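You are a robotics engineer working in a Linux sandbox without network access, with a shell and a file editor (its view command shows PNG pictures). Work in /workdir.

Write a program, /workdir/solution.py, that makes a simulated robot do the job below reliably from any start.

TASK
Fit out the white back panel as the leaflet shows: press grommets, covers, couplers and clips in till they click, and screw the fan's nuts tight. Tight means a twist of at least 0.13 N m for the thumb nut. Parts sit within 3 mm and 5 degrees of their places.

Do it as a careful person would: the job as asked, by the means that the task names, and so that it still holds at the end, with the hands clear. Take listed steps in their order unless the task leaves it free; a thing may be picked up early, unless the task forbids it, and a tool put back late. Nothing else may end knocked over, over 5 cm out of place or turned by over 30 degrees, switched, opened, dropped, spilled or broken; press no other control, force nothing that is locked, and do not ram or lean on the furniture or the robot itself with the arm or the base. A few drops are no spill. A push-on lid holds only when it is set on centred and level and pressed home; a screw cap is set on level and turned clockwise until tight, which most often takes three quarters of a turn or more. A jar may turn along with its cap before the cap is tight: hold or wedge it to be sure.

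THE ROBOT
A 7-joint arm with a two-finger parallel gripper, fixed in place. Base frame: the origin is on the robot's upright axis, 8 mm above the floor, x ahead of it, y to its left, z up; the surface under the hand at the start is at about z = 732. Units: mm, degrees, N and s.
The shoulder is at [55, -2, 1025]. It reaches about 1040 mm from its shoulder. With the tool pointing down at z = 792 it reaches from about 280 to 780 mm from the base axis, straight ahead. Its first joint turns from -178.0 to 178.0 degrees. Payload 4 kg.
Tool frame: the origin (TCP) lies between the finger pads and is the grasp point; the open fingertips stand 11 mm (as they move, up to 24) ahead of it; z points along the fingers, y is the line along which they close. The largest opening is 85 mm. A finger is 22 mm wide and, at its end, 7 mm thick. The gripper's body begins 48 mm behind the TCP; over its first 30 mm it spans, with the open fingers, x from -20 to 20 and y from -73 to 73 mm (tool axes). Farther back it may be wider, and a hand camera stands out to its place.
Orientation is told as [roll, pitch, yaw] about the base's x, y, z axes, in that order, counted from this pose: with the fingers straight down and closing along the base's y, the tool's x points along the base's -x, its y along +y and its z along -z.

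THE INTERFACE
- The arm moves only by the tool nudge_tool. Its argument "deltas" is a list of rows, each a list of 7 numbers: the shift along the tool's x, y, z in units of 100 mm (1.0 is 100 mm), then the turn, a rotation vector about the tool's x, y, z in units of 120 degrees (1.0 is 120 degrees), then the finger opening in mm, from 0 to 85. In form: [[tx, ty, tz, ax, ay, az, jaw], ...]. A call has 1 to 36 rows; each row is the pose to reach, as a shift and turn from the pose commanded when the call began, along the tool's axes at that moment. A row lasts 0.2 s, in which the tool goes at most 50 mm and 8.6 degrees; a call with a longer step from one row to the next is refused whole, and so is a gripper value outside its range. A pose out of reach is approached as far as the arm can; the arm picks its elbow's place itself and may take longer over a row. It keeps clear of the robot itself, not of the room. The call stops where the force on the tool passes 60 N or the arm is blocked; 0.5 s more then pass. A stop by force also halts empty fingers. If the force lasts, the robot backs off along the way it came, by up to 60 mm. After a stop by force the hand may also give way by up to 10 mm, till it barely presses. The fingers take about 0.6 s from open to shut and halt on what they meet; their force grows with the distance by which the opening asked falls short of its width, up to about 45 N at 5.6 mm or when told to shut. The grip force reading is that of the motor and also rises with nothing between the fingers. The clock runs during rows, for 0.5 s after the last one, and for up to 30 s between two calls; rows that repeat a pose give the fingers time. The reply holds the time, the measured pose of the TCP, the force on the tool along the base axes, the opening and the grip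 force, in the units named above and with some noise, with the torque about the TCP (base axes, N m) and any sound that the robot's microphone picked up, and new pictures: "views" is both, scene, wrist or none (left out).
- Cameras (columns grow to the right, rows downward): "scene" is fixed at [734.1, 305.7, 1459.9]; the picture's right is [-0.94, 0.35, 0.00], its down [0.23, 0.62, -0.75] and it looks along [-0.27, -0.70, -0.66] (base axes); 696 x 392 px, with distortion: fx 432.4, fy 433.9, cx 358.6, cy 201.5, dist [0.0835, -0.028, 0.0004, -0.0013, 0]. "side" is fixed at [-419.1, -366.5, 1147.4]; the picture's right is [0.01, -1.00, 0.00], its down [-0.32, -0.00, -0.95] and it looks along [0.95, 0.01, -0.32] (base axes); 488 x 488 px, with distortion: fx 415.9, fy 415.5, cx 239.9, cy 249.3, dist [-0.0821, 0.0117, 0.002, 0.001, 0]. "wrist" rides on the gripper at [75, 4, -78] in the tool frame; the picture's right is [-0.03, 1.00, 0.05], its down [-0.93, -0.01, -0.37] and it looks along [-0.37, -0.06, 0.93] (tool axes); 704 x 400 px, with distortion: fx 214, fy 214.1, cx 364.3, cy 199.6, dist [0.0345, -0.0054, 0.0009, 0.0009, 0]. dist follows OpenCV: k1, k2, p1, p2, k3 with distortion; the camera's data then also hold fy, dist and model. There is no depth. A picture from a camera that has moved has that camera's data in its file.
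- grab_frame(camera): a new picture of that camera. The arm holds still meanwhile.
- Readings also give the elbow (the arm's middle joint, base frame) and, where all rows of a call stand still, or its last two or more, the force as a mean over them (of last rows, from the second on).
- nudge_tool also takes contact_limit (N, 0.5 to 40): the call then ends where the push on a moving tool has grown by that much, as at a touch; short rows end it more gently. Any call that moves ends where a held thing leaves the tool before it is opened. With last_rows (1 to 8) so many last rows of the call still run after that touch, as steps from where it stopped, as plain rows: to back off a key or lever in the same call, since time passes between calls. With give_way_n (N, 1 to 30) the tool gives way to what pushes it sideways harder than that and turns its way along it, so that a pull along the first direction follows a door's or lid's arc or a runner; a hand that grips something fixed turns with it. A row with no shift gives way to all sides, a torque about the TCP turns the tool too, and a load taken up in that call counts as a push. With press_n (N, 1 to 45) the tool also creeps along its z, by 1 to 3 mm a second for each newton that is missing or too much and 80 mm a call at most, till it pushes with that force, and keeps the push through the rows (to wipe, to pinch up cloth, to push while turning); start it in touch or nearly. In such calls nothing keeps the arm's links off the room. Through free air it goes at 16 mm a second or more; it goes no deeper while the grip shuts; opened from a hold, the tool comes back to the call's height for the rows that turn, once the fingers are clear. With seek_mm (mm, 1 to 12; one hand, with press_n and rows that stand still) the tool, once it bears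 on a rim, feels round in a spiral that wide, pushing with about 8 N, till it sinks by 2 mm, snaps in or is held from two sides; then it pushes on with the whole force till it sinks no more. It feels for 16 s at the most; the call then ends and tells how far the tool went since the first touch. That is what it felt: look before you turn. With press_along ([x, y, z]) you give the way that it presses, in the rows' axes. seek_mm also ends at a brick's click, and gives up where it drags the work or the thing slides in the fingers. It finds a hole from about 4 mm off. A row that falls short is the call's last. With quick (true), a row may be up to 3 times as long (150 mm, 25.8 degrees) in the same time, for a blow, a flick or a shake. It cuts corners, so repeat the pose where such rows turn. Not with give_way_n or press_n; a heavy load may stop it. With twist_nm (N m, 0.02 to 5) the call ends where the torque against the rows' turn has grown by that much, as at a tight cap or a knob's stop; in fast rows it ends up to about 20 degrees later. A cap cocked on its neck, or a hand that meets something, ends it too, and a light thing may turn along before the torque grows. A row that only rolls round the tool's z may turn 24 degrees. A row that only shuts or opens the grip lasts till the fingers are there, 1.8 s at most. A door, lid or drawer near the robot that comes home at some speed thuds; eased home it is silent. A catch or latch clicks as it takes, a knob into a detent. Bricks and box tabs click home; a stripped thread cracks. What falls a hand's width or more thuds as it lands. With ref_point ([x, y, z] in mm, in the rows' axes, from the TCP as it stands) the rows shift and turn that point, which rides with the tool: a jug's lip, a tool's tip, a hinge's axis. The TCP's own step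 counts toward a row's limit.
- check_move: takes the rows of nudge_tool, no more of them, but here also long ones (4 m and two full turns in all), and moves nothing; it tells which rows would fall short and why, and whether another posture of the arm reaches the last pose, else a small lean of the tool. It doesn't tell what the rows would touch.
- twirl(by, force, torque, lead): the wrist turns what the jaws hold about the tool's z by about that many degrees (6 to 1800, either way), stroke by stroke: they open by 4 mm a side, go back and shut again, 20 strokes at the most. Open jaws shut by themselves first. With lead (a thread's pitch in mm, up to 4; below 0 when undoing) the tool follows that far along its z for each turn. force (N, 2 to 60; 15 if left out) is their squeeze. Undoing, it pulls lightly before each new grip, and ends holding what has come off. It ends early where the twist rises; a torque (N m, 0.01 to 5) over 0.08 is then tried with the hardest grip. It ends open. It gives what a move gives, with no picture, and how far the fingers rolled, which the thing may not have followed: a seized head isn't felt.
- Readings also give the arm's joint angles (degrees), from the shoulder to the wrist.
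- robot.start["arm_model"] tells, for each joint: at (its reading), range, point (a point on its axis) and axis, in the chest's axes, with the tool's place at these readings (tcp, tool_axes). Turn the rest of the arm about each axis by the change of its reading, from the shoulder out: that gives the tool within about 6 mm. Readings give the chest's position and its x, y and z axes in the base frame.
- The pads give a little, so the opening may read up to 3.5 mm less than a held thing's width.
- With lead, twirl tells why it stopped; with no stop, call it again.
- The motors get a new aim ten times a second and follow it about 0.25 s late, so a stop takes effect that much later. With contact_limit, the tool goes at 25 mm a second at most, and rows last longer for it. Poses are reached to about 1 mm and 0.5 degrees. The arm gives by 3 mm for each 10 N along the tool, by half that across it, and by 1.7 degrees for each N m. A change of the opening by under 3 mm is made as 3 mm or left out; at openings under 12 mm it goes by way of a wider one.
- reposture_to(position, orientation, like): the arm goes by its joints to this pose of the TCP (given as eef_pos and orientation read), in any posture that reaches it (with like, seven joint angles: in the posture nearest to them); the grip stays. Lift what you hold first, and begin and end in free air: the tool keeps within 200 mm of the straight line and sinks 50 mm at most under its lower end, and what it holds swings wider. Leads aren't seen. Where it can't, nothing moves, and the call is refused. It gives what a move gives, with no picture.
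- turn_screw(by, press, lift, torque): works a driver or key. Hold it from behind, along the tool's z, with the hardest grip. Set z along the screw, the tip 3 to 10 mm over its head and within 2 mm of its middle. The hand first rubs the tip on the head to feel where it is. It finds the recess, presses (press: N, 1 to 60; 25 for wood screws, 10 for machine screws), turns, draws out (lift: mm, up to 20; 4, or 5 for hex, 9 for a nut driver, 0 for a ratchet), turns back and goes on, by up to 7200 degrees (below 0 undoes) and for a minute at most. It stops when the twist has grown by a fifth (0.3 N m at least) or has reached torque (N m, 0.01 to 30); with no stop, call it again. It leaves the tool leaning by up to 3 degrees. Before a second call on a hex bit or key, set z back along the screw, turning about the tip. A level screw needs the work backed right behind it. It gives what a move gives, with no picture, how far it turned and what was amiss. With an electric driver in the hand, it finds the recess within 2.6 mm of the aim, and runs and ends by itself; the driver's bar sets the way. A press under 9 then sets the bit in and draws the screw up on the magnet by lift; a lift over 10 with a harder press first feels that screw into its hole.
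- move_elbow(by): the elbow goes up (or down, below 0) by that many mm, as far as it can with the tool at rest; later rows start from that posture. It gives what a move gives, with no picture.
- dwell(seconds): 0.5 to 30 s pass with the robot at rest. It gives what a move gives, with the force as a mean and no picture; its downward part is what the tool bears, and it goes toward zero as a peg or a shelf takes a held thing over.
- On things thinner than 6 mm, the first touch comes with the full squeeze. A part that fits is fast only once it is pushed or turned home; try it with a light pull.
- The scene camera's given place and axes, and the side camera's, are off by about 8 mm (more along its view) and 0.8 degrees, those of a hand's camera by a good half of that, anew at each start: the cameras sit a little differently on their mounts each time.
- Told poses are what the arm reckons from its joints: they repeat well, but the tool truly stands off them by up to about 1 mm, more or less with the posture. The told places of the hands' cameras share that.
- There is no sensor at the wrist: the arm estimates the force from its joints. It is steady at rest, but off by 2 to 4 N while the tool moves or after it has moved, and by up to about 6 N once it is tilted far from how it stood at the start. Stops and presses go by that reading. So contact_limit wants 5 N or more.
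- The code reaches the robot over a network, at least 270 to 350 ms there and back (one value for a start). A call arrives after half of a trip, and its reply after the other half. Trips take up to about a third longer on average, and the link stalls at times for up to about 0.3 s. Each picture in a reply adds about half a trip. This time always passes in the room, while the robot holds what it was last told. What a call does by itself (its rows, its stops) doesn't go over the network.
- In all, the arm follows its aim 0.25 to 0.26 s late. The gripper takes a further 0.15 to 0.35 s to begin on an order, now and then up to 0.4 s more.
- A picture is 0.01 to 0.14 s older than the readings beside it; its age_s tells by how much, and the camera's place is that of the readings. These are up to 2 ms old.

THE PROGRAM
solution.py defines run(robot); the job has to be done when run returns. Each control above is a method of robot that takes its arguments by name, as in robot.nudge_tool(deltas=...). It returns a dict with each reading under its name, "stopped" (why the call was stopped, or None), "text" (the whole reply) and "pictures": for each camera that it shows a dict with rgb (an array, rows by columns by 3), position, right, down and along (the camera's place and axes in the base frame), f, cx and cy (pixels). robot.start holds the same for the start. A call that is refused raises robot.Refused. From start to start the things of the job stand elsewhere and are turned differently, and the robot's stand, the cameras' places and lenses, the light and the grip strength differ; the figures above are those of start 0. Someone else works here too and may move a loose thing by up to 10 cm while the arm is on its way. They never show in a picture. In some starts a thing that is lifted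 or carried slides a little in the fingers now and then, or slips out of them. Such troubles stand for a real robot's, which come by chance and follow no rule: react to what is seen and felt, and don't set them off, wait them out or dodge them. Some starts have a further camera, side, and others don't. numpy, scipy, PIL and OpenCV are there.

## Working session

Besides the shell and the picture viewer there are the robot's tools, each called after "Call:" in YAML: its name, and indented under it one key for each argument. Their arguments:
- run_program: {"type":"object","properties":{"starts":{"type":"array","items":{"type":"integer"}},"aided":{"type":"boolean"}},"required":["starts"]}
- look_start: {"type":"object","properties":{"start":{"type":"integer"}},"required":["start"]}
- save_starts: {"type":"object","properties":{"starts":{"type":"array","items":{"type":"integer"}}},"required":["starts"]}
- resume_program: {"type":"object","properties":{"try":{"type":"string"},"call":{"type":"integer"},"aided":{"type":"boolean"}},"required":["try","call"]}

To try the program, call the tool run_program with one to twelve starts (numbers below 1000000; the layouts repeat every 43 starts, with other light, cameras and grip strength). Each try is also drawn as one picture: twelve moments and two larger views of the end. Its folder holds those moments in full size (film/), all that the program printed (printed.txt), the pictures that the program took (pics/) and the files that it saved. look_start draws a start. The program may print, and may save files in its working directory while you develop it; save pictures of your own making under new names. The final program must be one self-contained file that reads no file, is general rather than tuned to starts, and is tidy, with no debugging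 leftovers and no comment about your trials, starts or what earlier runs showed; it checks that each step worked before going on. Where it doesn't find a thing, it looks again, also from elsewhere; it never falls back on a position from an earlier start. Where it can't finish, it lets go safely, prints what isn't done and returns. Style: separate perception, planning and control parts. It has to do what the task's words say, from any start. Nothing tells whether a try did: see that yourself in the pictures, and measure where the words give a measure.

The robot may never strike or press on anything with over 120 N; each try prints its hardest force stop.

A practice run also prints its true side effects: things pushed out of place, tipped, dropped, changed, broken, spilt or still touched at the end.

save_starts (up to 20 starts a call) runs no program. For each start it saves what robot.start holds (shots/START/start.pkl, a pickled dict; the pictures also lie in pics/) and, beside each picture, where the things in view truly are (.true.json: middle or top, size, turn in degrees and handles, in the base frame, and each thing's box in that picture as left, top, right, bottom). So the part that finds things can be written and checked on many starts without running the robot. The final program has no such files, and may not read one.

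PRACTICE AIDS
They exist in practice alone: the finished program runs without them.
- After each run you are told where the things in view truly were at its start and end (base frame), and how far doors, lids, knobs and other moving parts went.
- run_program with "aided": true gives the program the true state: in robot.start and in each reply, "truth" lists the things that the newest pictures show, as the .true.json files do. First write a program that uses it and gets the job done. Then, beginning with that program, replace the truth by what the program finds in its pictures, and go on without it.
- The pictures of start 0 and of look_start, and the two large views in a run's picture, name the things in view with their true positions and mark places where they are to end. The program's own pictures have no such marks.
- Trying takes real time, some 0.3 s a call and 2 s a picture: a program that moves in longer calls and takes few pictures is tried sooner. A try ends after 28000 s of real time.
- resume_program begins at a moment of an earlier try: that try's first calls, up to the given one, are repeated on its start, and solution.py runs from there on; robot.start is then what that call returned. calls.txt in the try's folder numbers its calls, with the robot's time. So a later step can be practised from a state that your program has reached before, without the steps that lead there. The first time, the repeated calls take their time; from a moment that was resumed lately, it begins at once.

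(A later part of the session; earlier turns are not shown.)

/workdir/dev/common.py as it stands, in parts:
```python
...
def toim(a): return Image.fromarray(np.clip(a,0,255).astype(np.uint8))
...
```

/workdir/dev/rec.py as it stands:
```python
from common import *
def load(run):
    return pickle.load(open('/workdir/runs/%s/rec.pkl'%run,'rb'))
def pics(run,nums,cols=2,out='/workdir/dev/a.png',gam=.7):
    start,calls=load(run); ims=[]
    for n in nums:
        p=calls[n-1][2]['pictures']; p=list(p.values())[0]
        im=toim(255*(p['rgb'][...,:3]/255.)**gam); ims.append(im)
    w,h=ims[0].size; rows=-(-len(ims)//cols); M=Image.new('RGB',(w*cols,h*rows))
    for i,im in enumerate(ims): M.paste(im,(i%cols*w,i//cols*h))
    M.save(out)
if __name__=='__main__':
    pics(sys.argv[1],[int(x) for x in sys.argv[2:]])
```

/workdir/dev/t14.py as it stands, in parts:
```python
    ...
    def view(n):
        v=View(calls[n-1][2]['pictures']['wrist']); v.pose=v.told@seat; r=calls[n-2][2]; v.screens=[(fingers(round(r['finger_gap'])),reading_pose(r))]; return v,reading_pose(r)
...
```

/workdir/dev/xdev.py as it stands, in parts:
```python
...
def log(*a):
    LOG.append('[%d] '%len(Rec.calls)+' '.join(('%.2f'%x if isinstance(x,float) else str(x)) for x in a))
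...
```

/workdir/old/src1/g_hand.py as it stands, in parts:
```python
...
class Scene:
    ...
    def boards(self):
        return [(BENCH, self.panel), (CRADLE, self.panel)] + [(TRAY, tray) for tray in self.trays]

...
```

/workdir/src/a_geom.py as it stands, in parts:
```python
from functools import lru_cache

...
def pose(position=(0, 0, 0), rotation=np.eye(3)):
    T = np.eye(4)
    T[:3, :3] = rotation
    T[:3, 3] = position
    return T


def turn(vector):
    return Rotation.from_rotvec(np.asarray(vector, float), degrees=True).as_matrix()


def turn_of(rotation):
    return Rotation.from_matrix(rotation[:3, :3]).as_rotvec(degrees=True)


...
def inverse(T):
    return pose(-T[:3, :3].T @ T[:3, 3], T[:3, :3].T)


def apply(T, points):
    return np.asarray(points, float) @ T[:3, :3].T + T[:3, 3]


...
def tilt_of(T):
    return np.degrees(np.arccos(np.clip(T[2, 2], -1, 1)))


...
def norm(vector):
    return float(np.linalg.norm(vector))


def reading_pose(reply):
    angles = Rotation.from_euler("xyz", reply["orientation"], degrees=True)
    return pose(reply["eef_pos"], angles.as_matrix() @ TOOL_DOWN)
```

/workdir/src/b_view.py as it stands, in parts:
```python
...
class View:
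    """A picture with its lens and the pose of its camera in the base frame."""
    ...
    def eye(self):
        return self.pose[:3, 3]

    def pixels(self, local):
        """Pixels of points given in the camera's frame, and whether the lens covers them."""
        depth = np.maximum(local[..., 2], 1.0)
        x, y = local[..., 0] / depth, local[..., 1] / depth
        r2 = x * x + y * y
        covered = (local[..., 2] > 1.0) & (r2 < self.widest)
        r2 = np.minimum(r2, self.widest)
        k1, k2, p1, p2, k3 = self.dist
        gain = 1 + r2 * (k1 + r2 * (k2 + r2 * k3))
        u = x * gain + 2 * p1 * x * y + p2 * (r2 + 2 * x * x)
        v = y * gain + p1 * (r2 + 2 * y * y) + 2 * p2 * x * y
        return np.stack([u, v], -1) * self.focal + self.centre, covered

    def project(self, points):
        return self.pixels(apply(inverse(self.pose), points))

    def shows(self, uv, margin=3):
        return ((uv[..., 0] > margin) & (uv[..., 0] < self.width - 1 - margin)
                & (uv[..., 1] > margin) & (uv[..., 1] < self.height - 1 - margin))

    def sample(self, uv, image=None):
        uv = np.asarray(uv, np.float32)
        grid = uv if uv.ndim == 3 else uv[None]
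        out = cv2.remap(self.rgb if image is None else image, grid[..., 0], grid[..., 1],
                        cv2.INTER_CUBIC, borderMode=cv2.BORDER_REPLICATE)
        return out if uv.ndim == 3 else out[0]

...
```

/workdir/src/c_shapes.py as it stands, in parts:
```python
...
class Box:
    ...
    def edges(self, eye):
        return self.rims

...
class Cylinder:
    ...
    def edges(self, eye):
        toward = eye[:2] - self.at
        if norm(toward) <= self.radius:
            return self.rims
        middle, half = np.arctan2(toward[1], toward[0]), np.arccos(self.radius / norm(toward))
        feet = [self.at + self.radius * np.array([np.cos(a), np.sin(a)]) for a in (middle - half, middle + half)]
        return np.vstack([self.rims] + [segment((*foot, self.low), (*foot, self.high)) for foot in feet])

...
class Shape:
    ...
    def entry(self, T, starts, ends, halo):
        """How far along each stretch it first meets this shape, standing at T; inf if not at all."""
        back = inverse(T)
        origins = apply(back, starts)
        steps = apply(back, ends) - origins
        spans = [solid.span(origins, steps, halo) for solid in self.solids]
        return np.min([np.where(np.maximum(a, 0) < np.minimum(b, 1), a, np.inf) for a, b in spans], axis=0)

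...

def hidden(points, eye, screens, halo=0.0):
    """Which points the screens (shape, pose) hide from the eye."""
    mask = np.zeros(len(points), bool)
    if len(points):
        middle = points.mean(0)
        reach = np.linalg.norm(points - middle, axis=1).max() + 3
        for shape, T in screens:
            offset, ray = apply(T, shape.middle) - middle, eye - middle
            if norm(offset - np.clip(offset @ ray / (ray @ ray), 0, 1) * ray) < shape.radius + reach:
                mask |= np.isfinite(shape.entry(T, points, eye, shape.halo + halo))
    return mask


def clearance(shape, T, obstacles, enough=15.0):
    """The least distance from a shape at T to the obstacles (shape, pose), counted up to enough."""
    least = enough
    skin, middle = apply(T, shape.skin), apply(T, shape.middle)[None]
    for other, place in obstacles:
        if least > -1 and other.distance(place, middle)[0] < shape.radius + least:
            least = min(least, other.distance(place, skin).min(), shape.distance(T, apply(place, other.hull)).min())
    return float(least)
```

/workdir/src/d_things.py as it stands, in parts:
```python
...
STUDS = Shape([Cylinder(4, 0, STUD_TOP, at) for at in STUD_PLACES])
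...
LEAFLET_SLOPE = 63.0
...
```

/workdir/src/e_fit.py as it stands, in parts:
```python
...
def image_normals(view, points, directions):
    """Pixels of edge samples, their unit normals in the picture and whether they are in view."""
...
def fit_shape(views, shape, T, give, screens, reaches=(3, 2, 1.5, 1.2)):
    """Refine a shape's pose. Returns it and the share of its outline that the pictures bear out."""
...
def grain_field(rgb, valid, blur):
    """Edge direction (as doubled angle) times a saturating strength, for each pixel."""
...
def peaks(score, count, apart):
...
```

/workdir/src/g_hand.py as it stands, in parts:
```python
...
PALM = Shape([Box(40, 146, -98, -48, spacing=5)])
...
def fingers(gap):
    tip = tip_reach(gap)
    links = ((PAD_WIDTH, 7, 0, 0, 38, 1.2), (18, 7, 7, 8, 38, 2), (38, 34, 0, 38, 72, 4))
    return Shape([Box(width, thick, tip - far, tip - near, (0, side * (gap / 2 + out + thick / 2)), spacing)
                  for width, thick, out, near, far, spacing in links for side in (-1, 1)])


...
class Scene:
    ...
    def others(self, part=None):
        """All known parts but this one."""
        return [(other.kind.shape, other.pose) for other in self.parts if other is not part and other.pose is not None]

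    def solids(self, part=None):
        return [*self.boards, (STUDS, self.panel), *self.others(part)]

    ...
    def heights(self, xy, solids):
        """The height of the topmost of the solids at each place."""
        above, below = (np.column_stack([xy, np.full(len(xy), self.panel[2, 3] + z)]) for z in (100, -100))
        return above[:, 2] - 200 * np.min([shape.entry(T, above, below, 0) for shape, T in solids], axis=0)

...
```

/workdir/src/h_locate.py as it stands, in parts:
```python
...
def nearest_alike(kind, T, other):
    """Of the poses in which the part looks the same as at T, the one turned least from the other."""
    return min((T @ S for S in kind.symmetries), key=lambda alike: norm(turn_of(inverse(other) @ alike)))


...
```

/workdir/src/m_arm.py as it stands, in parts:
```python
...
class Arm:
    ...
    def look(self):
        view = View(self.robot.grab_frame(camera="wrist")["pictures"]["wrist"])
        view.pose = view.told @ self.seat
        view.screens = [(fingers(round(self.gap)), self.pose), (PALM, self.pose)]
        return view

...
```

View /workdir/dev/a.png

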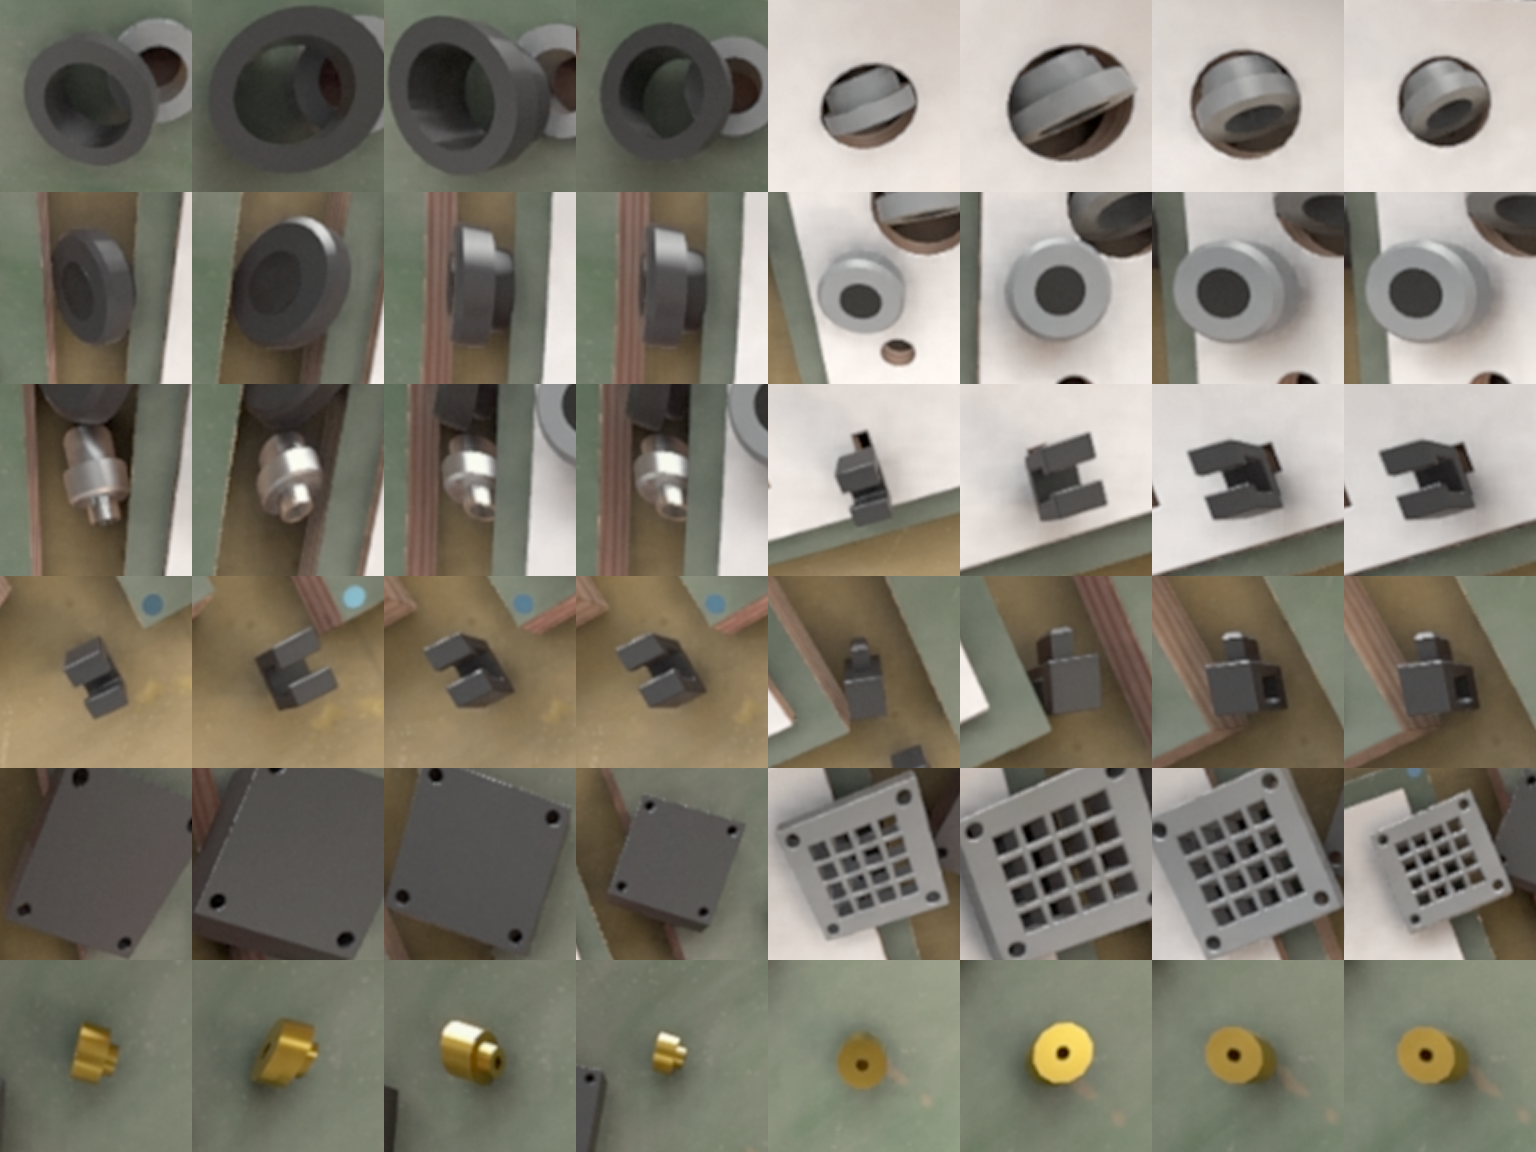

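```bash
cd /workdir && python3 - <<'E'
s=open('src/c_shapes.py').read()
a=s.index('def hidden('); b=s.index('def clearance(')
s=s[:a]+'''def hidden(points, eye, screens, halo=0.0):
    """Which points the screens (shape, pose) hide from the eye."""
    mask = np.zeros(len(points), bool)
    rays = (points - eye) / np.linalg.norm(points - eye, axis=1, keepdims=True)
    for shape, T in screens:
        offset = apply(T, shape.middle) - eye
        near = offset @ offset - (rays @ offset) ** 2 < (shape.radius + halo + 2) ** 2
        if near.any():
            mask[near] |= np.isfinite(shape.entry(T, points[near], eye, shape.halo + halo))
    return mask


'''+s[b:]
open('src/c_shapes.py','w').write(s)
s=open('src/b_view.py').read()
s=s.replace('''    def shows(self''','''    def rays(self, uv):
        """The directions, in the base frame, in which these pixels look."""
        lens = np.array([[self.focal[0], 0, self.centre[0]], [0, self.focal[1], self.centre[1]], [0, 0, 1]])
        xy = cv2.undistortPoints(np.asarray(uv, float).reshape(-1, 1, 2), lens, self.dist)[:, 0]
        return np.column_stack([xy, np.ones(len(xy))]) @ self.pose[:3, :3].T

    def shows(self''')
open('src/b_view.py','w').write(s)
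E
cat > src/i_search.py <<'E'


# ======================================================================================
# Perception 6: a part that has gone astray and may lie any way
# ======================================================================================

UNKNOWN = 0.3


def novelty(view, references, scene, part):
    """For each pixel, from 0 to 1: how unlike the references it shows its spot of the boards."""
    grid = np.dstack(np.meshgrid(np.arange(0.5, view.width, 2), np.arange(0.5, view.height, 2)))
    size = grid.shape[:2]
    ends = view.eye + 900 * view.rays(grid)
    reach = np.min([shape.entry(T, view.eye[None], ends, 0) for shape, T in scene.boards], axis=0)
    points = view.eye + np.minimum(reach, 1)[:, None] * (ends - view.eye)
    covered = hidden(points, view.eye, [*view.screens, (STUDS, scene.panel), scene.leaflet, *scene.others(part)], 1)
    colours = view.sample(grid, view.tones)
    least = np.full(size, np.inf)
    for reference in references:
        uv, valid = reference.project(points)
        valid &= reference.shows(uv) & (reach < 1) & ~covered
        valid[valid] = ~hidden(points[valid], reference.eye, [*reference.screens, *scene.boards, scene.leaflet], 0.5)
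        valid = valid.reshape(size)
        if valid.sum() > 2000:
            change = colours - reference.sample(uv.reshape(*size, 2), reference.tones)
            change -= np.median(change[valid], axis=0)
            light = change.mean(2)
            unlike = np.hypot(light / 0.5, np.linalg.norm(change - light[..., None], axis=2) / 0.11)
            least = np.where(valid, np.minimum(least, unlike), least)
    new = np.where(np.isfinite(least), np.clip((least - 0.45) / 0.6, 0, 1), UNKNOWN).astype(np.float32)
    return cv2.resize(cv2.morphologyEx(new, cv2.MORPH_OPEN, np.ones((3, 3))), (view.width, view.height))
E
python3 - <<'E'
s=open('/workdir/src/b_view.py').read()
s=s.replace('''    def pixels(self''','''    @cached_property
    def tones(self):
        return np.log(cv2.GaussianBlur(self.rgb, (0, 0), 1.0) + 12)

    def pixels(self''')
open('/workdir/src/b_view.py','w').write(s)
s=open('/workdir/src/a_geom.py').read()
s=s.replace('import lru_cache','import cached_property, lru_cache')
open('/workdir/src/a_geom.py','w').write(s)
E
cd dev && cat > drops.py <<'E'
from rec import *
def prep():
    for s in (3,5,6,7,8,11,12,13):
        start,calls,K=load('010_start%d'%s); out=[]; refs=[]
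        seat=K[0]['seat']; r=start
        for c in calls[:23]:
            if c[0]=='grab_frame':
                v=View(c[2]['pictures']['wrist']); refs.append((c[2]['pictures']['wrist'],v.told@seat,reading_pose(r),r['finger_gap']))
            else: r=c[2]
        home=[k for k in K if k['tag']=='home'][0]['parts']
        for k in K:
            if k['tag']=='drop':
                k['start']=s; k['all']=sum([t or [] for t in k.pop('truth')][:1],[]); out.append(k)
        pickle.dump((refs,home,out),open('/workdir/dev/drops%d.pkl'%s,'wb'))
def views_of(items):
    vs=[]
    for src,P,tool,gap in items:
        v=View(src); v.pose=P; v.screens=[(fingers(round(gap)),tool),(PALM,tool)]
        if all(norm(v.eye-o.eye)>3 for o in vs): vs.append(v)
    return vs
def cases(starts=(3,6,7,8,11,12,13)):
    for s in starts:
        refs,home,ks=pickle.load(open('/workdir/dev/drops%d.pkl'%s,'rb'))
        refs=views_of(refs); del refs[6]
        S=Scene(ks[0]['panel'])
        for v in refs: v.screens+=[(p.kind.shape,h[1]) for p,h in zip(S.parts,home) if h[1] is not None]+[(STUDS,S.panel)]
        for k in ks:
            S=Scene(k['panel'])
            for p,(n,T,slot,lead,done) in zip(S.parts,k['parts']): p.pose,p.slot,p.lead,p.done=T,slot,lead,done
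            yield k,S,views_of(k['views']),[p for p in S.parts if p.name==k['name']][0],refs
if __name__=='__main__': prep()
E
python3 drops.py && cat > t19.py <<'E'
from drops import *
import time
M=Image.new('RGB',(1408,1600)); n=0
for i,(k,S,vs,part,refs) in enumerate(cases((3,7))):
    if i in (2,6,13,19):
        t=time.time(); N=novelty(vs[0],refs,S,part); print(time.time()-t)
        M.paste(toim(255*(vs[0].rgb/255)**.7),(0,400*n)); M.paste(toim(N*255),(704,400*n)); n+=1
M.save('a.png')
E
python3 t19.py
```

```text
0.5812902450561523
0.6114020347595215
0.4826662540435791
0.5476264953613281
```

View /workdir/dev/a.png

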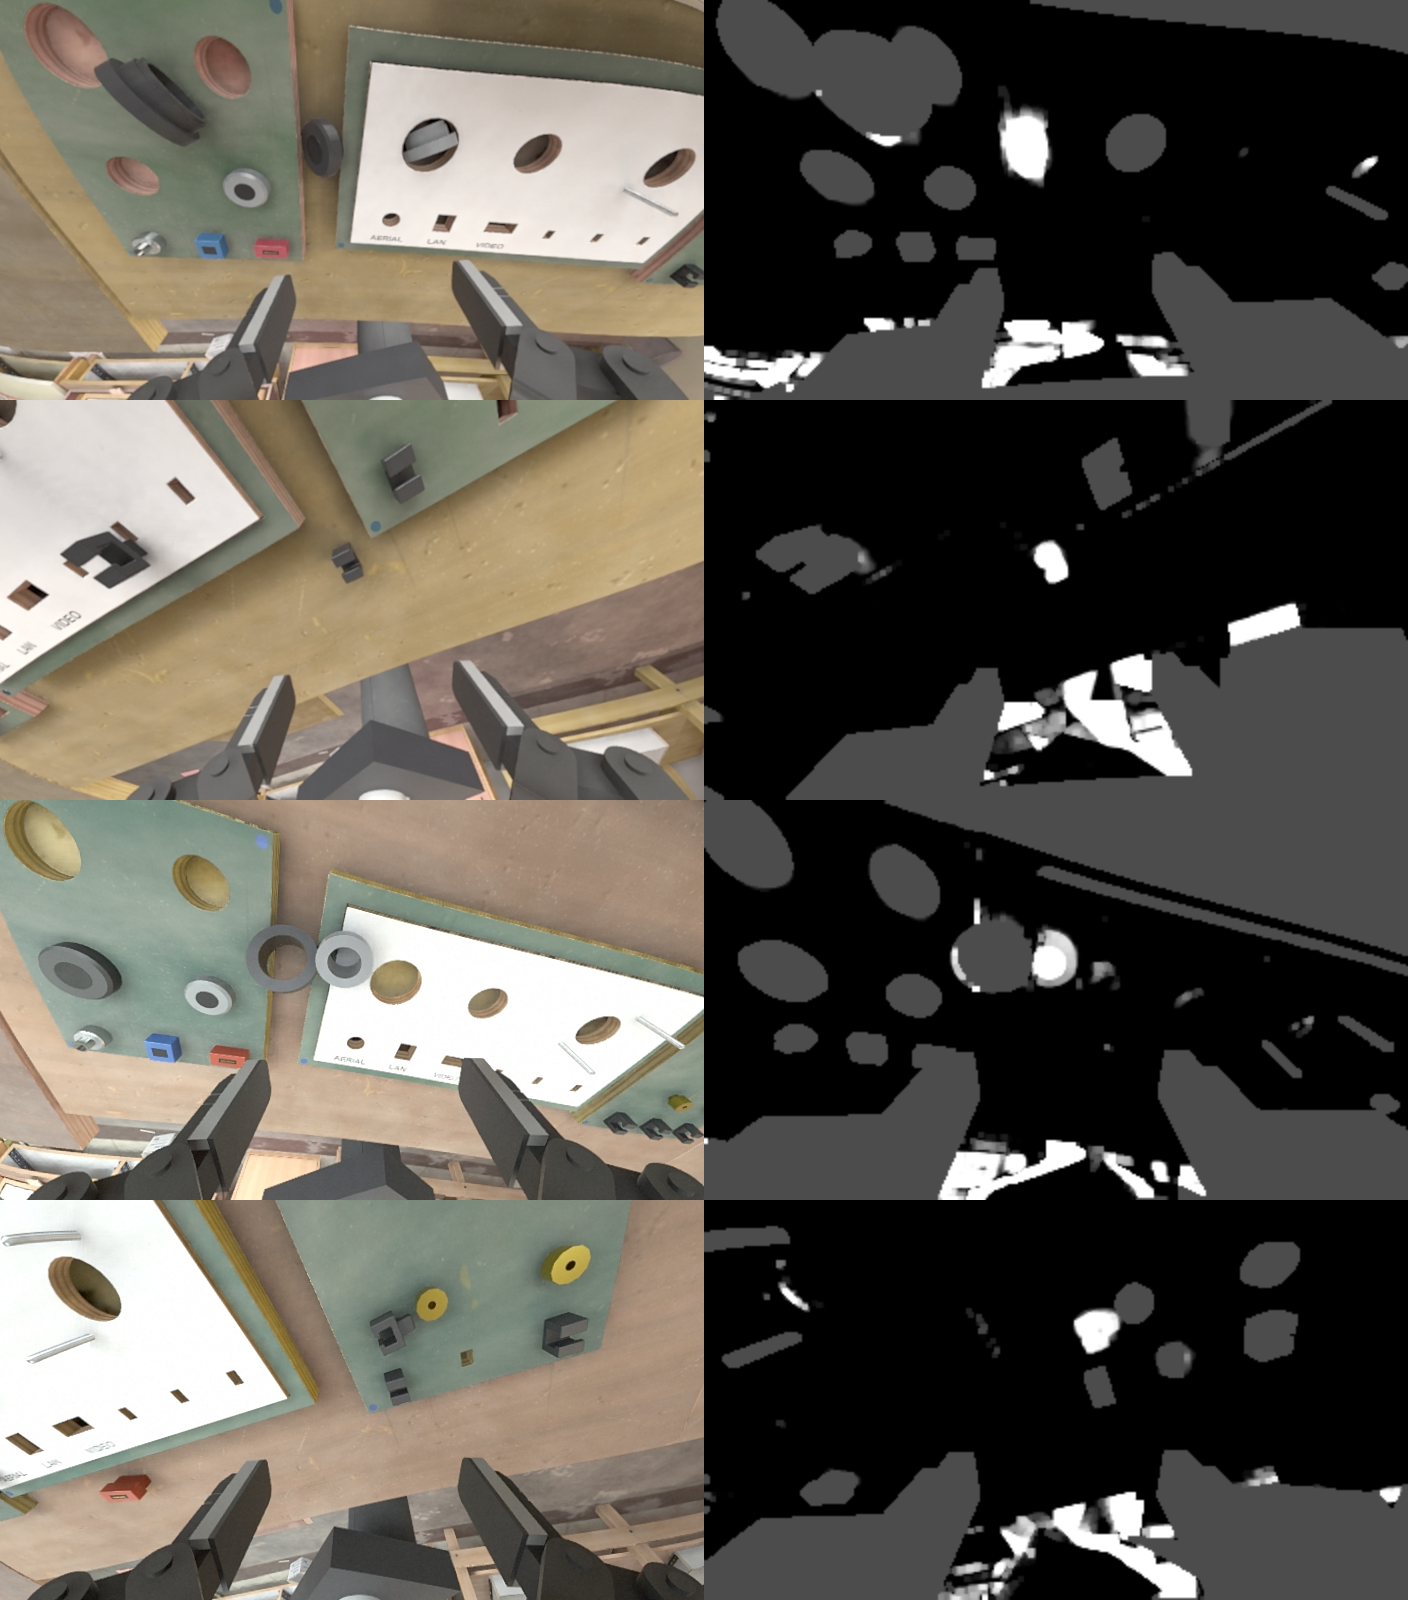

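```bash
cd /workdir && cat >> src/i_search.py <<'E'


def sightings(views, maps, scene, kind, count):
    """Where, by the views' novelty maps, something of this kind's size may lie, as (strength, point)."""
    cell, spread = 3.0, 0.45 * kind.shape.radius
    xs, ys = (np.arange(*limits, cell) for limits in BENCH_AREA)
    places = apply(scene.panel, np.dstack([*np.meshgrid(xs, ys), np.zeros((len(ys), len(xs)))]))
    floor = scene.heights(places.reshape(-1, 3)[:, :2], scene.boards).reshape(places.shape[:2])
    layers = []
    for height in np.arange(-6, 46, 4):
        points = np.dstack([places[..., :2], floor + height])
        seen = []
        for view, new in zip(views, maps):
            uv, covered = view.project(points)
            layer = np.where(covered & view.shows(uv), view.sample(uv, new), 0.5 * UNKNOWN)
            seen.append(cv2.GaussianBlur(layer.astype(np.float32), (0, 0), spread / cell))
        layers.append((np.mean(seen, axis=0) + np.min(seen, axis=0)) / 2)
    return [(strength, np.array([*places[row, column, :2],
                                 floor[row, column] - 6 + 4 * np.argmax([layer[row, column] for layer in layers])]))
            for row, column, strength in peaks(np.max(layers, axis=0), count, int(kind.shape.radius / cell))]


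@lru_cache(maxsize=None)
def attitudes(kind):
    """Rotations that cover, evenly, all the ways in which a part can look."""
    step = np.clip(260 / kind.shape.radius, 9, 15)
    rotations = []
    for tilt in np.linspace(0, 180, 2 * round(90 / step) + 1):
        toward = np.linspace(0, 360, max(1, round(360 * np.sin(np.radians(tilt)) / step)), endpoint=False)
        spins = np.linspace(0, kind.period, max(1, round(kind.period / step)), endpoint=False)
        rotations += [turn((0, 0, a)) @ turn((tilt, 0, 0)) @ turn((0, 0, b)) for a in toward for b in spins]
    return rotations


def poses_near(views, kind, point, count):
    """The poses, with the part's middle near that point, whose edges suit the pictures best."""
    shape = kind.shape
    step = max(1.4, shape.radius / 13)
    across, up = np.arange(-5, 6) * step, np.arange(-2, 3) * 2.2 * step
    shifts = np.stack(np.meshgrid(across, across, up), -1).reshape(-1, 3)
    fields, offsets = [], []
    for view in views:
        scale = view.focal[0] / norm(point - view.eye)
        field = grain_field(view.rgb, np.ones(view.rgb.shape[:2]), 0.6 * step * scale)
        fields.append((field[..., 0] + 1j * field[..., 1]).astype(np.complex64).ravel())
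        offsets.append(np.round(view.project(point + shifts)[0] - view.project(point)[0]) @ (1, view.width))
    found = []
    for rotation in attitudes(kind):
        T = pose(point - rotation @ shape.middle, rotation)
        score, total = np.zeros(len(shifts)), 10
        for view, field, offset in zip(views, fields, offsets):
            points, directions = shape.edges(T, view.eye)
            some = slice(None, None, 1 + len(points) // 70)
            uv, normals, seen = image_normals(view, apply(T, points[some]), directions[some] @ rotation.T)
            pixels = (np.round(uv[seen]) @ (1, view.width)).astype(int) + offset.astype(int)[:, None]
            score += (field.take(pixels, mode="clip") @ (normals[seen] @ (1, -1j)).astype(np.complex64) ** 2).real
            total += seen.sum()
        found.append((score.max() / total, pose(shifts[score.argmax()]) @ T))
    return [T for _, T in sorted(found, key=lambda item: -item[0])[:count]]


def overlap(views, maps, kind, T):
    """How well the part at T accounts for what is new around it, from 0 to 1."""
    shares = []
    for view, new in zip(views, maps):
        outline = np.zeros(new.shape, np.uint8)
        for solid in kind.shape.solids:
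            cv2.fillConvexPoly(outline, cv2.convexHull(np.round(view.project(apply(T, solid.hull))[0]).astype(np.int32)), 1)
        inside, about = outline > 0, cv2.dilate(outline, np.ones((25, 25))) > 0
        spill = np.clip(new[about & ~inside] - UNKNOWN, 0, 1).sum()
        shares.append(new[inside].sum() / (inside.sum() + spill + 1))
    return float(np.mean(shares))
E
cat >> src/d_things.py <<'E'
E
sed -i 's/^LEAFLET_SLOPE = 63.0/BENCH_AREA = ((-430, 490), (-265, 230))\nLEAFLET_SLOPE = 63.0/' src/d_things.py
cd dev && cat > t20.py <<'E'
from drops import *
import time
res=[]
for k,S,vs,part,refs in cases([int(a) for a in sys.argv[1:]]):
    if 'true' not in k or k['true']['centre'][2]<600: continue
    t=time.time(); kind=part.kind; c=np.array(k['true']['centre'])
    maps=[novelty(v,refs,S,part) for v in vs]
    ss=sightings(vs,maps,S,kind,4); t1=time.time()
    j=int(np.argmin([norm(p-c) for _,p in ss]))
    fits=[]
    for T in poses_near(vs,kind,ss[j][1],25):
        T,share=fit_shape(vs,kind.shape,T,(5,5,5,12,12,12 if kind.period else 0),S.solids(part),(5,3.5,2.5,1.5,1.2))
        fits.append((share,overlap(vs,maps,kind,T),T))
    share,ov,T=max(fits,key=lambda f:f[0]+.5*f[1])
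    e=apply(T,kind.shape.middle)-c
    ok=norm(e)<3 and abs(tilt_of(T)-k['true']['tilt'])<6
    rival=max([f[0]+.5*f[1] for f in fits if norm(turn_of(inverse(T)@nearest_alike(kind,f[2],T)))>20]+[0])
    print(k['start'],'%-16s'%part.name,len(vs),'rank',j,'str',np.array([s for s,_ in ss]),'off',ss[j][1]-c,'| share %.2f ov %.2f lead %.2f'%(share,ov,share+.5*ov-rival),'err',e,'tilt %.0f/%d'%(tilt_of(T),k['true']['tilt']),'OK' if ok else 'BAD','%.0f+%.0fs'%(t1-t,time.time()-t1),flush=True)
    res.append((k['start'],k['name'],T))
pickle.dump(res,open('found%s.pkl'%sys.argv[1],'wb'))
E
export OMP_NUM_THREADS=1; (python3 t20.py 3 6 7 > o1.txt 2>&1 & python3 t20.py 8 11 12 13 > o2.txt 2>&1; wait); cat o1.txt o2.txt | sed 's/  */ /g'
```

```text
3 large grommet 4 rank 0 str [0.82 0.47 0.39 0.37] off [ -2.13 11.31 -12.18] | share 0.76 ov 0.75 lead 0.44 err [0.3 0.51 0.25] tilt 16/16 OK 2+3s
3 small grommet 4 rank 0 str [0.81 0.34 0.3 0.3 ] off [-1.49 0.22 -0.18] | share 0.80 ov 0.85 lead 0.25 err [0.46 0.55 0.09] tilt 67/66 OK 2+2s
3 large cover 3 rank 0 str [0.86 0.51 0.48 0.38] off [-1.7 -0.01 -0.18] | share 0.65 ov 0.86 lead 0.25 err [0.42 0.18 0.24] tilt 51/51 OK 2+2s
3 small cover 3 rank 0 str [0.93 0.52 0.41 0.39] off [ -4.32 5.31 -10.18] | share 0.88 ov 0.82 lead 0.38 err [0.01 1.15 0.27] tilt 0/0 OK 2+2s
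3 aerial coupler 3 rank 0 str [0.82 0.55 0.53 0.53] off [ 1.89 -0.21 2.82] | share 0.71 ov 0.59 lead 0.19 err [0.56 0.38 0.17] tilt 70/72 OK 2+1s
3 clip 1 3 rank 0 str [0.66 0.31 0.31 0.3 ] off [-1.46 2.13 -3.18] | share 0.70 ov 0.84 lead 0.26 err [ 0.12 0.39 -0.54] tilt 2/0 OK 2+5s
3 clip 2 3 rank 0 str [0.73 0.4 0.39 0.37] off [ 0.76 2.03 -3.18] | share 0.70 ov 0.87 lead 0.31 err [ 0.05 0.28 -0.46] tilt 2/0 OK 2+5s
3 clip 3 3 rank 0 str [0.77 0.47 0.33 0.33] off [-0.92 3.6 2.82] | share 0.74 ov 0.71 lead 0.19 err [0.46 0.69 0.01] tilt 88/90 OK 2+5s
3 fan 4 rank 0 str [0.7 0.33 0.33 0.29] off [ 0.66 10.03 -13.18] | share 0.79 ov 0.59 lead 0.41 err [0.15 0.18 0.33] tilt 179/180 OK 2+8s
3 guard 4 rank 0 str [0.69 0.45 0.41 0.39] off [ -2.69 -10.09 -1.18] | share 0.93 ov 0.70 lead 0.03 err [ 0.53 0.31 -0.14] tilt 4/4 OK 2+8s
3 nut 1 4 rank 0 str [0.84 0.5 0.47 0.46] off [ 0.96 -1.11 -2.18] | share 0.73 ov 0.83 lead 0.28 err [0.98 0.06 0.01] tilt 90/90 OK 2+2s
3 nut 2 3 rank 0 str [0.92 0.62 0.6 0.59] off [ 1.54 2.26 -0.18] | share 0.93 ov 0.85 lead 0.39 err [0.69 0.73 0.35] tilt 1/0 OK 1+1s
6 small grommet 3 rank 0 str [0.76 0.3 0.3 0.3 ] off [-0.39 1.71 -1. ] | share 0.89 ov 0.87 lead 0.36 err [-0.53 -0.03 -0.41] tilt 66/66 OK 2+2s
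6 large cover 3 rank 0 str [0.92 0.62 0.5 0.37] off [-2.47 1.14 -6. ] | share 0.75 ov 0.86 lead 0.32 err [-0.48 -0.35 0.45] tilt 40/40 OK 2+2s
6 aerial coupler 3 rank 0 str [0.68 0.54 0.43 0.37] off [-0.15 -0.23 -4. ] | share 0.81 ov 0.72 lead 0.25 err [-0.26 -0.36 -1. ] tilt 2/0 OK 2+2s
6 clip 1 3 rank 0 str [0.77 0.4 0.38 0.38] off [ 1.22 2.44 -9. ] | share 0.73 ov 0.76 lead 0.18 err [ 0.4 -0.23 0.41] tilt 88/90 OK 2+5s
6 clip 2 3 rank 0 str [0.79 0.41 0.4 0.4 ] off [-2.89 2.49 -1. ] | share 0.75 ov 0.83 lead 0.20 err [ 0.73 -0.4 0.13] tilt 88/90 OK 2+5s
6 clip 3 3 rank 0 str [0.65 0.41 0.39 0.37] off [-1.23 3.93 -7. ] | share 0.80 ov 0.80 lead 0.40 err [-0.29 -0.04 -0.12] tilt 2/0 OK 2+5s
6 fan 3 rank 0 str [0.38 0.29 0.28 0.28] off [ 12.29 7.74 -14. ] | share 0.50 ov 0.44 lead 0.02 err [ 2.52 1.84 -7.05] tilt 161/0 BAD 1+6s
6 guard 4 rank 0 str [0.57 0.36 0.32 0.32] off [ 11.77 11.99 -11. ] | share 0.95 ov 0.55 lead 1.23 err [ 0.22 -0.11 -0.65] tilt 180/0 BAD 1+7s
6 nut 1 3 rank 0 str [0.92 0.52 0.42 0.39] off [-0.07 2.76 -6. ] | share 0.90 ov 0.87 lead 0.41 err [ 0.33 -0.29 -0.03] tilt 48/47 OK 1+1s
6 nut 2 3 rank 0 str [0.87 0.49 0.42 0.41] off [-0.77 2.19 -5. ] | share 0.91 ov 0.85 lead 0.40 err [ 0.09 0.19 -0.31] tilt 0/0 OK 2+1s
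7 large grommet 3 rank 0 str [0.85 0.42 0.42 0.29] off [-1.02 2.95 -4.05] | share 0.71 ov 0.90 lead 0.39 err [ 0.08 1.54 -1.24] tilt 66/66 OK 2+2s
7 small grommet 4 rank 0 str [0.76 0.37 0.35 0.3 ] off [-1.1 -0.46 -9.05] | share 0.93 ov 0.65 lead 0.44 err [ 0.62 0.66 -0.82] tilt 0/0 OK 2+2s
7 large cover 4 rank 0 str [0.72 0.36 0.33 0.32] off [ 3.62 4.77 -13.05] | share 0.93 ov 0.68 lead 0.56 err [ 0.45 1.32 -0.28] tilt 26/27 OK 2+3s
7 small cover 4 rank 0 str [0.77 0.31 0.31 0.3 ] off [ -0.78 3.16 -12.05] | share 0.87 ov 0.81 lead 0.47 err [ 1. 0.59 -0.86] tilt 45/46 OK 2+2s
7 aerial coupler 3 rank 0 str [0.46 0.36 0.33 0.32] off [ 0.21 0.59 -1.05] | share 0.79 ov 0.51 lead 0.22 err [ 0.82 1.01 -1.62] tilt 3/0 OK 2+1s
7 network coupler 3 rank 0 str [0.88 0.39 0.36 0.36] off [-1.76 2.76 1.95] | share 0.81 ov 0.80 lead 0.28 err [ 0.35 1.13 -0.73] tilt 1/0 OK 2+4s
7 video coupler 3 rank 0 str [0.53 0.37 0.33 0.29] off [ -0.98 4.29 -18.05] | share 0.61 ov 0.65 lead 0.14 err [-2.88 2.6 -5.34] tilt 2/0 BAD 2+4s
7 clip 1 3 rank 0 str [0.78 0.34 0.29 0.29] off [ 0.85 2.45 -10.05] | share 0.80 ov 0.75 lead 0.29 err [ 0.74 0.19 -0.73] tilt 90/90 OK 2+5s
7 clip 2 3 rank 0 str [0.73 0.39 0.29 0.29] off [ 2.07 2.28 -2.05] | share 0.84 ov 0.75 lead 0.30 err [ 1.19 0.46 -0.57] tilt 90/90 OK 2+5s
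7 clip 3 3 rank 0 str [0.63 0.45 0.38 0.31] off [ 5.59 -0.38 1.95] | share 0.67 ov 0.65 lead 0.07 err [ 1.02 0.8 -1.08] tilt 90/90 OK 2+5s
7 fan 4 rank 0 str [0.57 0.33 0.29 0.28] off [ 6.66 7.39 -7.05] | share 0.93 ov 0.66 lead 0.03 err [ 1.36 0.25 -1.36] tilt 0/0 OK 2+7s
7 guard 4 rank 0 str [0.58 0.36 0.34 0.33] off [ 10.13 4.05 -12.05] | share 0.82 ov 0.55 lead 1.09 err [ 1.83 -0.13 -1.53] tilt 179/0 BAD 1+7s
7 nut 1 3 rank 0 str [0.9 0.7 0.5 0.44] off [ 0.93 -0.24 -2.05] | share 0.96 ov 0.88 lead 0.36 err [ 1.25 0.53 -1.1 ] tilt 0/0 OK 1+1s
8 large grommet 4 rank 0 str [0.84 0.41 0.4 0.29] off [ 0.36 -0.94 -2.85] | share 0.66 ov 0.84 lead 0.30 err [ 0.54 -0.84 0.12] tilt 66/66 OK 2+3s
8 small grommet 4 rank 0 str [0.86 0.79 0.57 0.5 ] off [-6.15 -0.96 1.15] | share 0.87 ov 0.70 lead 0.28 err [-0.06 -1.07 0.71] tilt 2/0 OK 2+2s
8 large cover 3 rank 2 str [0.66 0.49 0.42 0.35] off [ -30.48 -128.93 15.15] | share 0.32 ov 0.47 lead 0.00 err [ -29.19 -138.55 19.19] tilt 126/23 BAD 1+2s
8 small cover 4 rank 0 str [0.77 0.54 0.51 0.32] off [-0.56 -1.16 -1.85] | share 0.74 ov 0.75 lead 0.33 err [-0.12 -1.26 1.12] tilt 0/0 OK 2+2s
8 aerial coupler 3 rank 0 str [0.47 0.34 0.33 0.32] off [-5.52 -1.99 -6.85] | share 0.76 ov 0.49 lead 0.18 err [-0.54 -0.58 -0.23] tilt 4/0 OK 2+1s
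8 network coupler 3 rank 0 str [0.77 0.38 0.34 0.33] off [-3.76 1.17 -8.85] | share 0.83 ov 0.76 lead 0.36 err [-0.34 -0.57 0.18] tilt 1/0 OK 2+4s
8 video coupler 3 rank 0 str [0.84 0.49 0.45 0.37] off [-2.58 -0.64 -0.85] | share 0.87 ov 0.76 lead 0.42 err [-0.22 -0.49 -0.28] tilt 2/0 OK 2+5s
8 clip 1 4 rank 2 str [0.34 0.31 0.3 0.29] off [-9.92 7.15 -8.85] | share 0.76 ov 0.40 lead 0.16 err [-0.89 -0.58 -0.54] tilt 90/90 OK 2+7s
8 clip 2 3 rank 0 str [0.78 0.31 0.29 0.29] off [-0.37 -3.15 -0.85] | share 0.67 ov 0.75 lead 0.16 err [-0.78 0.32 0.27] tilt 91/90 OK 2+6s
8 fan 4 rank 0 str [0.83 0.5 0.34 0.34] off [ -6.87 -2.91 -15.85] | share 0.61 ov 0.85 lead 0.02 err [-1.51 -1.13 -0.52] tilt 157/151 OK 2+8s
8 guard 4 rank 0 str [0.63 0.41 0.3 0.3 ] off [-1.11 0.75 -9.85] | share 0.87 ov 0.58 lead 0.29 err [-0.99 -0.13 0.26] tilt 179/0 BAD 2+7s
8 nut 1 4 rank 0 str [0.82 0.56 0.5 0.47] off [-1.52 -2.19 10.15] | share 0.43 ov 0.72 lead 0.38 err [0.46 0.65 8.89] tilt 34/0 BAD 2+1s
8 nut 2 4 rank 0 str [0.91 0.81 0.74 0.69] off [-0.77 -0.67 0.15] | share 0.92 ov 0.89 lead 0.40 err [-0.83 -0.37 0.67] tilt 1/0 OK 2+2s
11 large grommet 3 rank 0 str [0.93 0.47 0.45 0.44] off [-2.3 -0.38 -2.7 ] | share 0.79 ov 0.94 lead 0.44 err [ 0.62 -0.89 0.84] tilt 1/0 OK 2+2s
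11 small grommet 4 rank 0 str [0.7 0.54 0.39 0.39] off [ 6.34 -3.52 -2.7 ] | share 0.81 ov 0.71 lead 0.33 err [ 0.01 -0.04 0.71] tilt 62/62 OK 2+2s
11 large cover 3 rank 3 str [0.57 0.5 0.41 0.35] off [ 5.84 -6.79 11.3 ] | share 0.73 ov 0.50 lead 0.34 err [ 0.76 -0.39 0.83] tilt 0/0 OK 2+2s
11 aerial coupler 3 rank 0 str [0.58 0.56 0.53 0.38] off [-1.94 -0.27 -6.7 ] | share 0.72 ov 0.67 lead 0.26 err [ 0.6 -0.36 0.2 ] tilt 3/0 OK 2+2s
11 network coupler 3 rank 0 str [0.89 0.64 0.54 0.49] off [ -2.21 5.48 -11.7 ] | share 0.82 ov 0.85 lead 0.21 err [ 0.62 0.71 -0.28] tilt 90/90 OK 2+4s
11 video coupler 3 rank 0 str [0.6 0.55 0.41 0.39] off [ -3.75 -5.13 -12.7 ] | share 0.79 ov 0.65 lead 0.36 err [ 0.85 -0. -0.11] tilt 2/0 OK 2+5s
11 clip 1 3 rank 0 str [0.77 0.41 0.38 0.31] off [ 5.72 0.84 -4.7 ] | share 0.76 ov 0.82 lead 0.23 err [ 0.77 -0.24 -0.48] tilt 90/90 OK 2+5s
11 clip 2 3 rank 0 str [0.66 0.42 0.39 0.39] off [-0.07 1.04 -2.7 ] | share 0.73 ov 0.86 lead 0.32 err [ 0.61 -0.35 -0.29] tilt 2/0 OK 2+5s
11 clip 3 1 rank 3 str [1. 0.99 0.99 0.97] off [-117.85 81.88 31.3 ] | share 0.73 ov 0.45 lead 0.00 err [-111.67 83.92 24.7 ] tilt 93/90 BAD 1+2s
11 fan 3 rank 0 str [0.56 0.3 0.29 0.28] off [ -5.13 11.05 -12.7 ] | share 0.52 ov 0.53 lead 0.06 err [ 0.41 -0.42 -0.43] tilt 178/180 OK 2+5s
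11 guard 3 rank 0 str [0.81 0.36 0.32 0.29] off [-2.63 2.99 -9.7 ] | share 0.84 ov 0.85 lead 0.18 err [ 0.57 -0.5 0.73] tilt 179/0 BAD 2+5s
11 nut 1 3 rank 0 str [0.85 0.56 0.5 0.42] off [ 1.42 2.39 -5.7 ] | share 0.59 ov 0.77 lead 0.01 err [ 0.34 1.15 -4.59] tilt 16/90 BAD 2+1s
12 large grommet 3 rank 0 str [0.36 0.3 0.3 0.3 ] off [52.64 9.24 -0.33] | share 0.26 ov 0.27 lead 0.03 err [41.86 19.49 -8.59] tilt 50/26 BAD 1+2s
12 small grommet 3 rank 0 str [0.87 0.43 0.32 0.3 ] off [-2.23 0.78 -8.33] | share 0.85 ov 0.84 lead 0.39 err [-0.66 -0.1 -0.44] tilt 1/0 OK 2+2s
12 large cover 3 rank 0 str [0.94 0.5 0.49 0.49] off [ -0.84 0.02 -15.33] | share 0.29 ov 0.82 lead 0.06 err [ 2.58 3.84 -6.09] tilt 22/0 BAD 2+2s
12 small cover 3 rank 0 str [0.66 0.47 0.36 0.31] off [ -5.94 6.2 -11.33] | share 0.85 ov 0.58 lead 0.43 err [-0.99 0.42 -0.45] tilt 40/40 OK 2+2s
12 aerial coupler 3 rank 0 str [0.59 0.39 0.39 0.39] off [-4.25 -1.01 -4.33] | share 0.72 ov 0.65 lead 0.27 err [-0.78 -0.18 -1.26] tilt 3/0 OK 2+2s
12 network coupler 3 rank 1 str [0.37 0.34 0.33 0.32] off [-86.33 125.45 24.67] | share 0.48 ov 0.32 lead 0.16 err [-90.28 117.92 24.98] tilt 57/0 BAD 2+4s
12 video coupler 3 rank 0 str [0.81 0.5 0.46 0.45] off [ -2.61 2.79 -11.33] | share 0.72 ov 0.92 lead 0.27 err [-0.96 0.99 -1.33] tilt 76/75 OK 2+4s
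12 clip 1 3 rank 1 str [0.87 0.78 0.58 0.58] off [ -1.37 2.76 -12.33] | share 0.71 ov 0.85 lead 0.13 err [-0.19 0.22 -0.55] tilt 178/180 OK 2+5s
12 clip 2 3 rank 1 str [0.74 0.64 0.56 0.44] off [ 0.54 0.22 -14.33] | share 0.44 ov 0.78 lead 0.12 err [ -0.46 1.01 -10.11] tilt 89/90 BAD 2+5s
12 clip 3 3 rank 0 str [0.57 0.53 0.46 0.41] off [ 2.13 1.91 -12.33] | share 0.61 ov 0.69 lead 0.26 err [-0.59 0.54 -1.23] tilt 1/0 OK 2+5s
12 fan 3 rank 0 str [0.83 0.4 0.29 0.28] off [ -0.41 -0.41 -14.33] | share 0.86 ov 0.86 lead 0.45 err [-0.43 0.65 -0.74] tilt 179/0 BAD 2+5s
12 guard 3 rank 1 str [0.39 0.35 0.28 0.28] off [ 12.82 1.51 -31.33] | share 0.62 ov 0.31 lead 0.04 err [ -2.93 7.62 -20.75] tilt 155/24 BAD 2+5s
12 nut 1 3 rank 0 str [0.93 0.56 0.49 0.43] off [ 2.65 2.13 -6.33] | share 0.80 ov 0.82 lead 0.18 err [-0.3 0.54 -0.11] tilt 48/47 OK 2+1s
12 nut 2 1 rank 3 str [1. 1. 0.99 0.98] off [-229.04 -25.23 14.67] | share 0.53 ov 0.56 lead 0.02 err [-223.06 -28.23 16.77] tilt 143/0 BAD 1+0s
13 large grommet 3 rank 0 str [0.75 0.45 0.35 0.32] off [ 9.01 0.98 -13.01] | share 0.86 ov 0.75 lead 0.58 err [-0.5 -0.56 -0.12] tilt 18/18 OK 2+2s
13 small grommet 3 rank 0 str [0.92 0.44 0.41 0.39] off [ 0.41 1.12 -7.01] | share 0.75 ov 0.93 lead 0.02 err [ -0.27 0.05 -10.33] tilt 1/180 BAD 2+2s
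13 large cover 3 rank 0 str [0.94 0.57 0.57 0.56] off [ 0.3 1.99 -10.01] | share 0.86 ov 0.91 lead 0.51 err [-0.64 -0.63 0.83] tilt 0/0 OK 2+2s
13 small cover 3 rank 0 str [0.93 0.63 0.34 0.33] off [-0.86 -2.33 5.99] | share 0.86 ov 0.88 lead 0.26 err [ 0.26 -0.13 0.04] tilt 24/24 OK 2+2s
13 aerial coupler 3 rank 3 str [0.42 0.39 0.37 0.36] off [-77.61 139.23 11.99] | share 0.33 ov 0.37 lead 0.06 err [-79.35 142.85 5.7 ] tilt 126/0 BAD 2+1s
13 network coupler 3 rank 0 str [0.64 0.49 0.48 0.41] off [ 1.41 -4.34 3.99] | share 0.81 ov 0.76 lead 0.12 err [-0.38 0.69 -0.39] tilt 92/90 OK 2+4s
13 video coupler 3 rank 0 str [0.79 0.38 0.36 0.3 ] off [-1.4 -0.04 -5.01] | share 0.82 ov 0.89 lead 0.36 err [-0.43 0.08 -0.2 ] tilt 2/0 OK 2+4s
13 clip 1 3 rank 0 str [0.77 0.51 0.42 0.42] off [ 3.67 3.28 -1.01] | share 0.71 ov 0.80 lead 0.16 err [-0.39 -0.16 -0.04] tilt 88/90 OK 2+5s
13 clip 2 3 rank 0 str [0.57 0.37 0.31 0.31] off [-4.02 3.48 -5.01] | share 0.61 ov 0.80 lead 0.15 err [-0.58 0.71 -0.12] tilt 88/90 OK 1+5s
13 clip 3 3 rank 0 str [0.59 0.34 0.34 0.32] off [-0.91 3.6 -7.01] | share 0.63 ov 0.83 lead 0.35 err [-0.87 0.35 -0.18] tilt 3/0 OK 2+5s
13 fan 4 rank 0 str [0.71 0.3 0.29 0.28] off [ -3.05 7.57 -28.01] | share 0.53 ov 0.69 lead 0.04 err [ -4.7 -2.28 -25.51] tilt 137/52 BAD 2+7s
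13 nut 1 3 rank 0 str [0.82 0.52 0.52 0.45] off [-1.31 -0.9 1.99] | share 0.56 ov 0.70 lead 0.05 err [ 0.43 1.91 -2.07] tilt 23/46 BAD 2+1s
13 nut 2 4 rank 0 str [0.9 0.49 0.45 0.44] off [ 0.09 0.74 -2.01] | share 0.79 ov 0.88 lead 0.28 err [-0.3 0.46 -0.11] tilt 47/47 OK 2+2s
```

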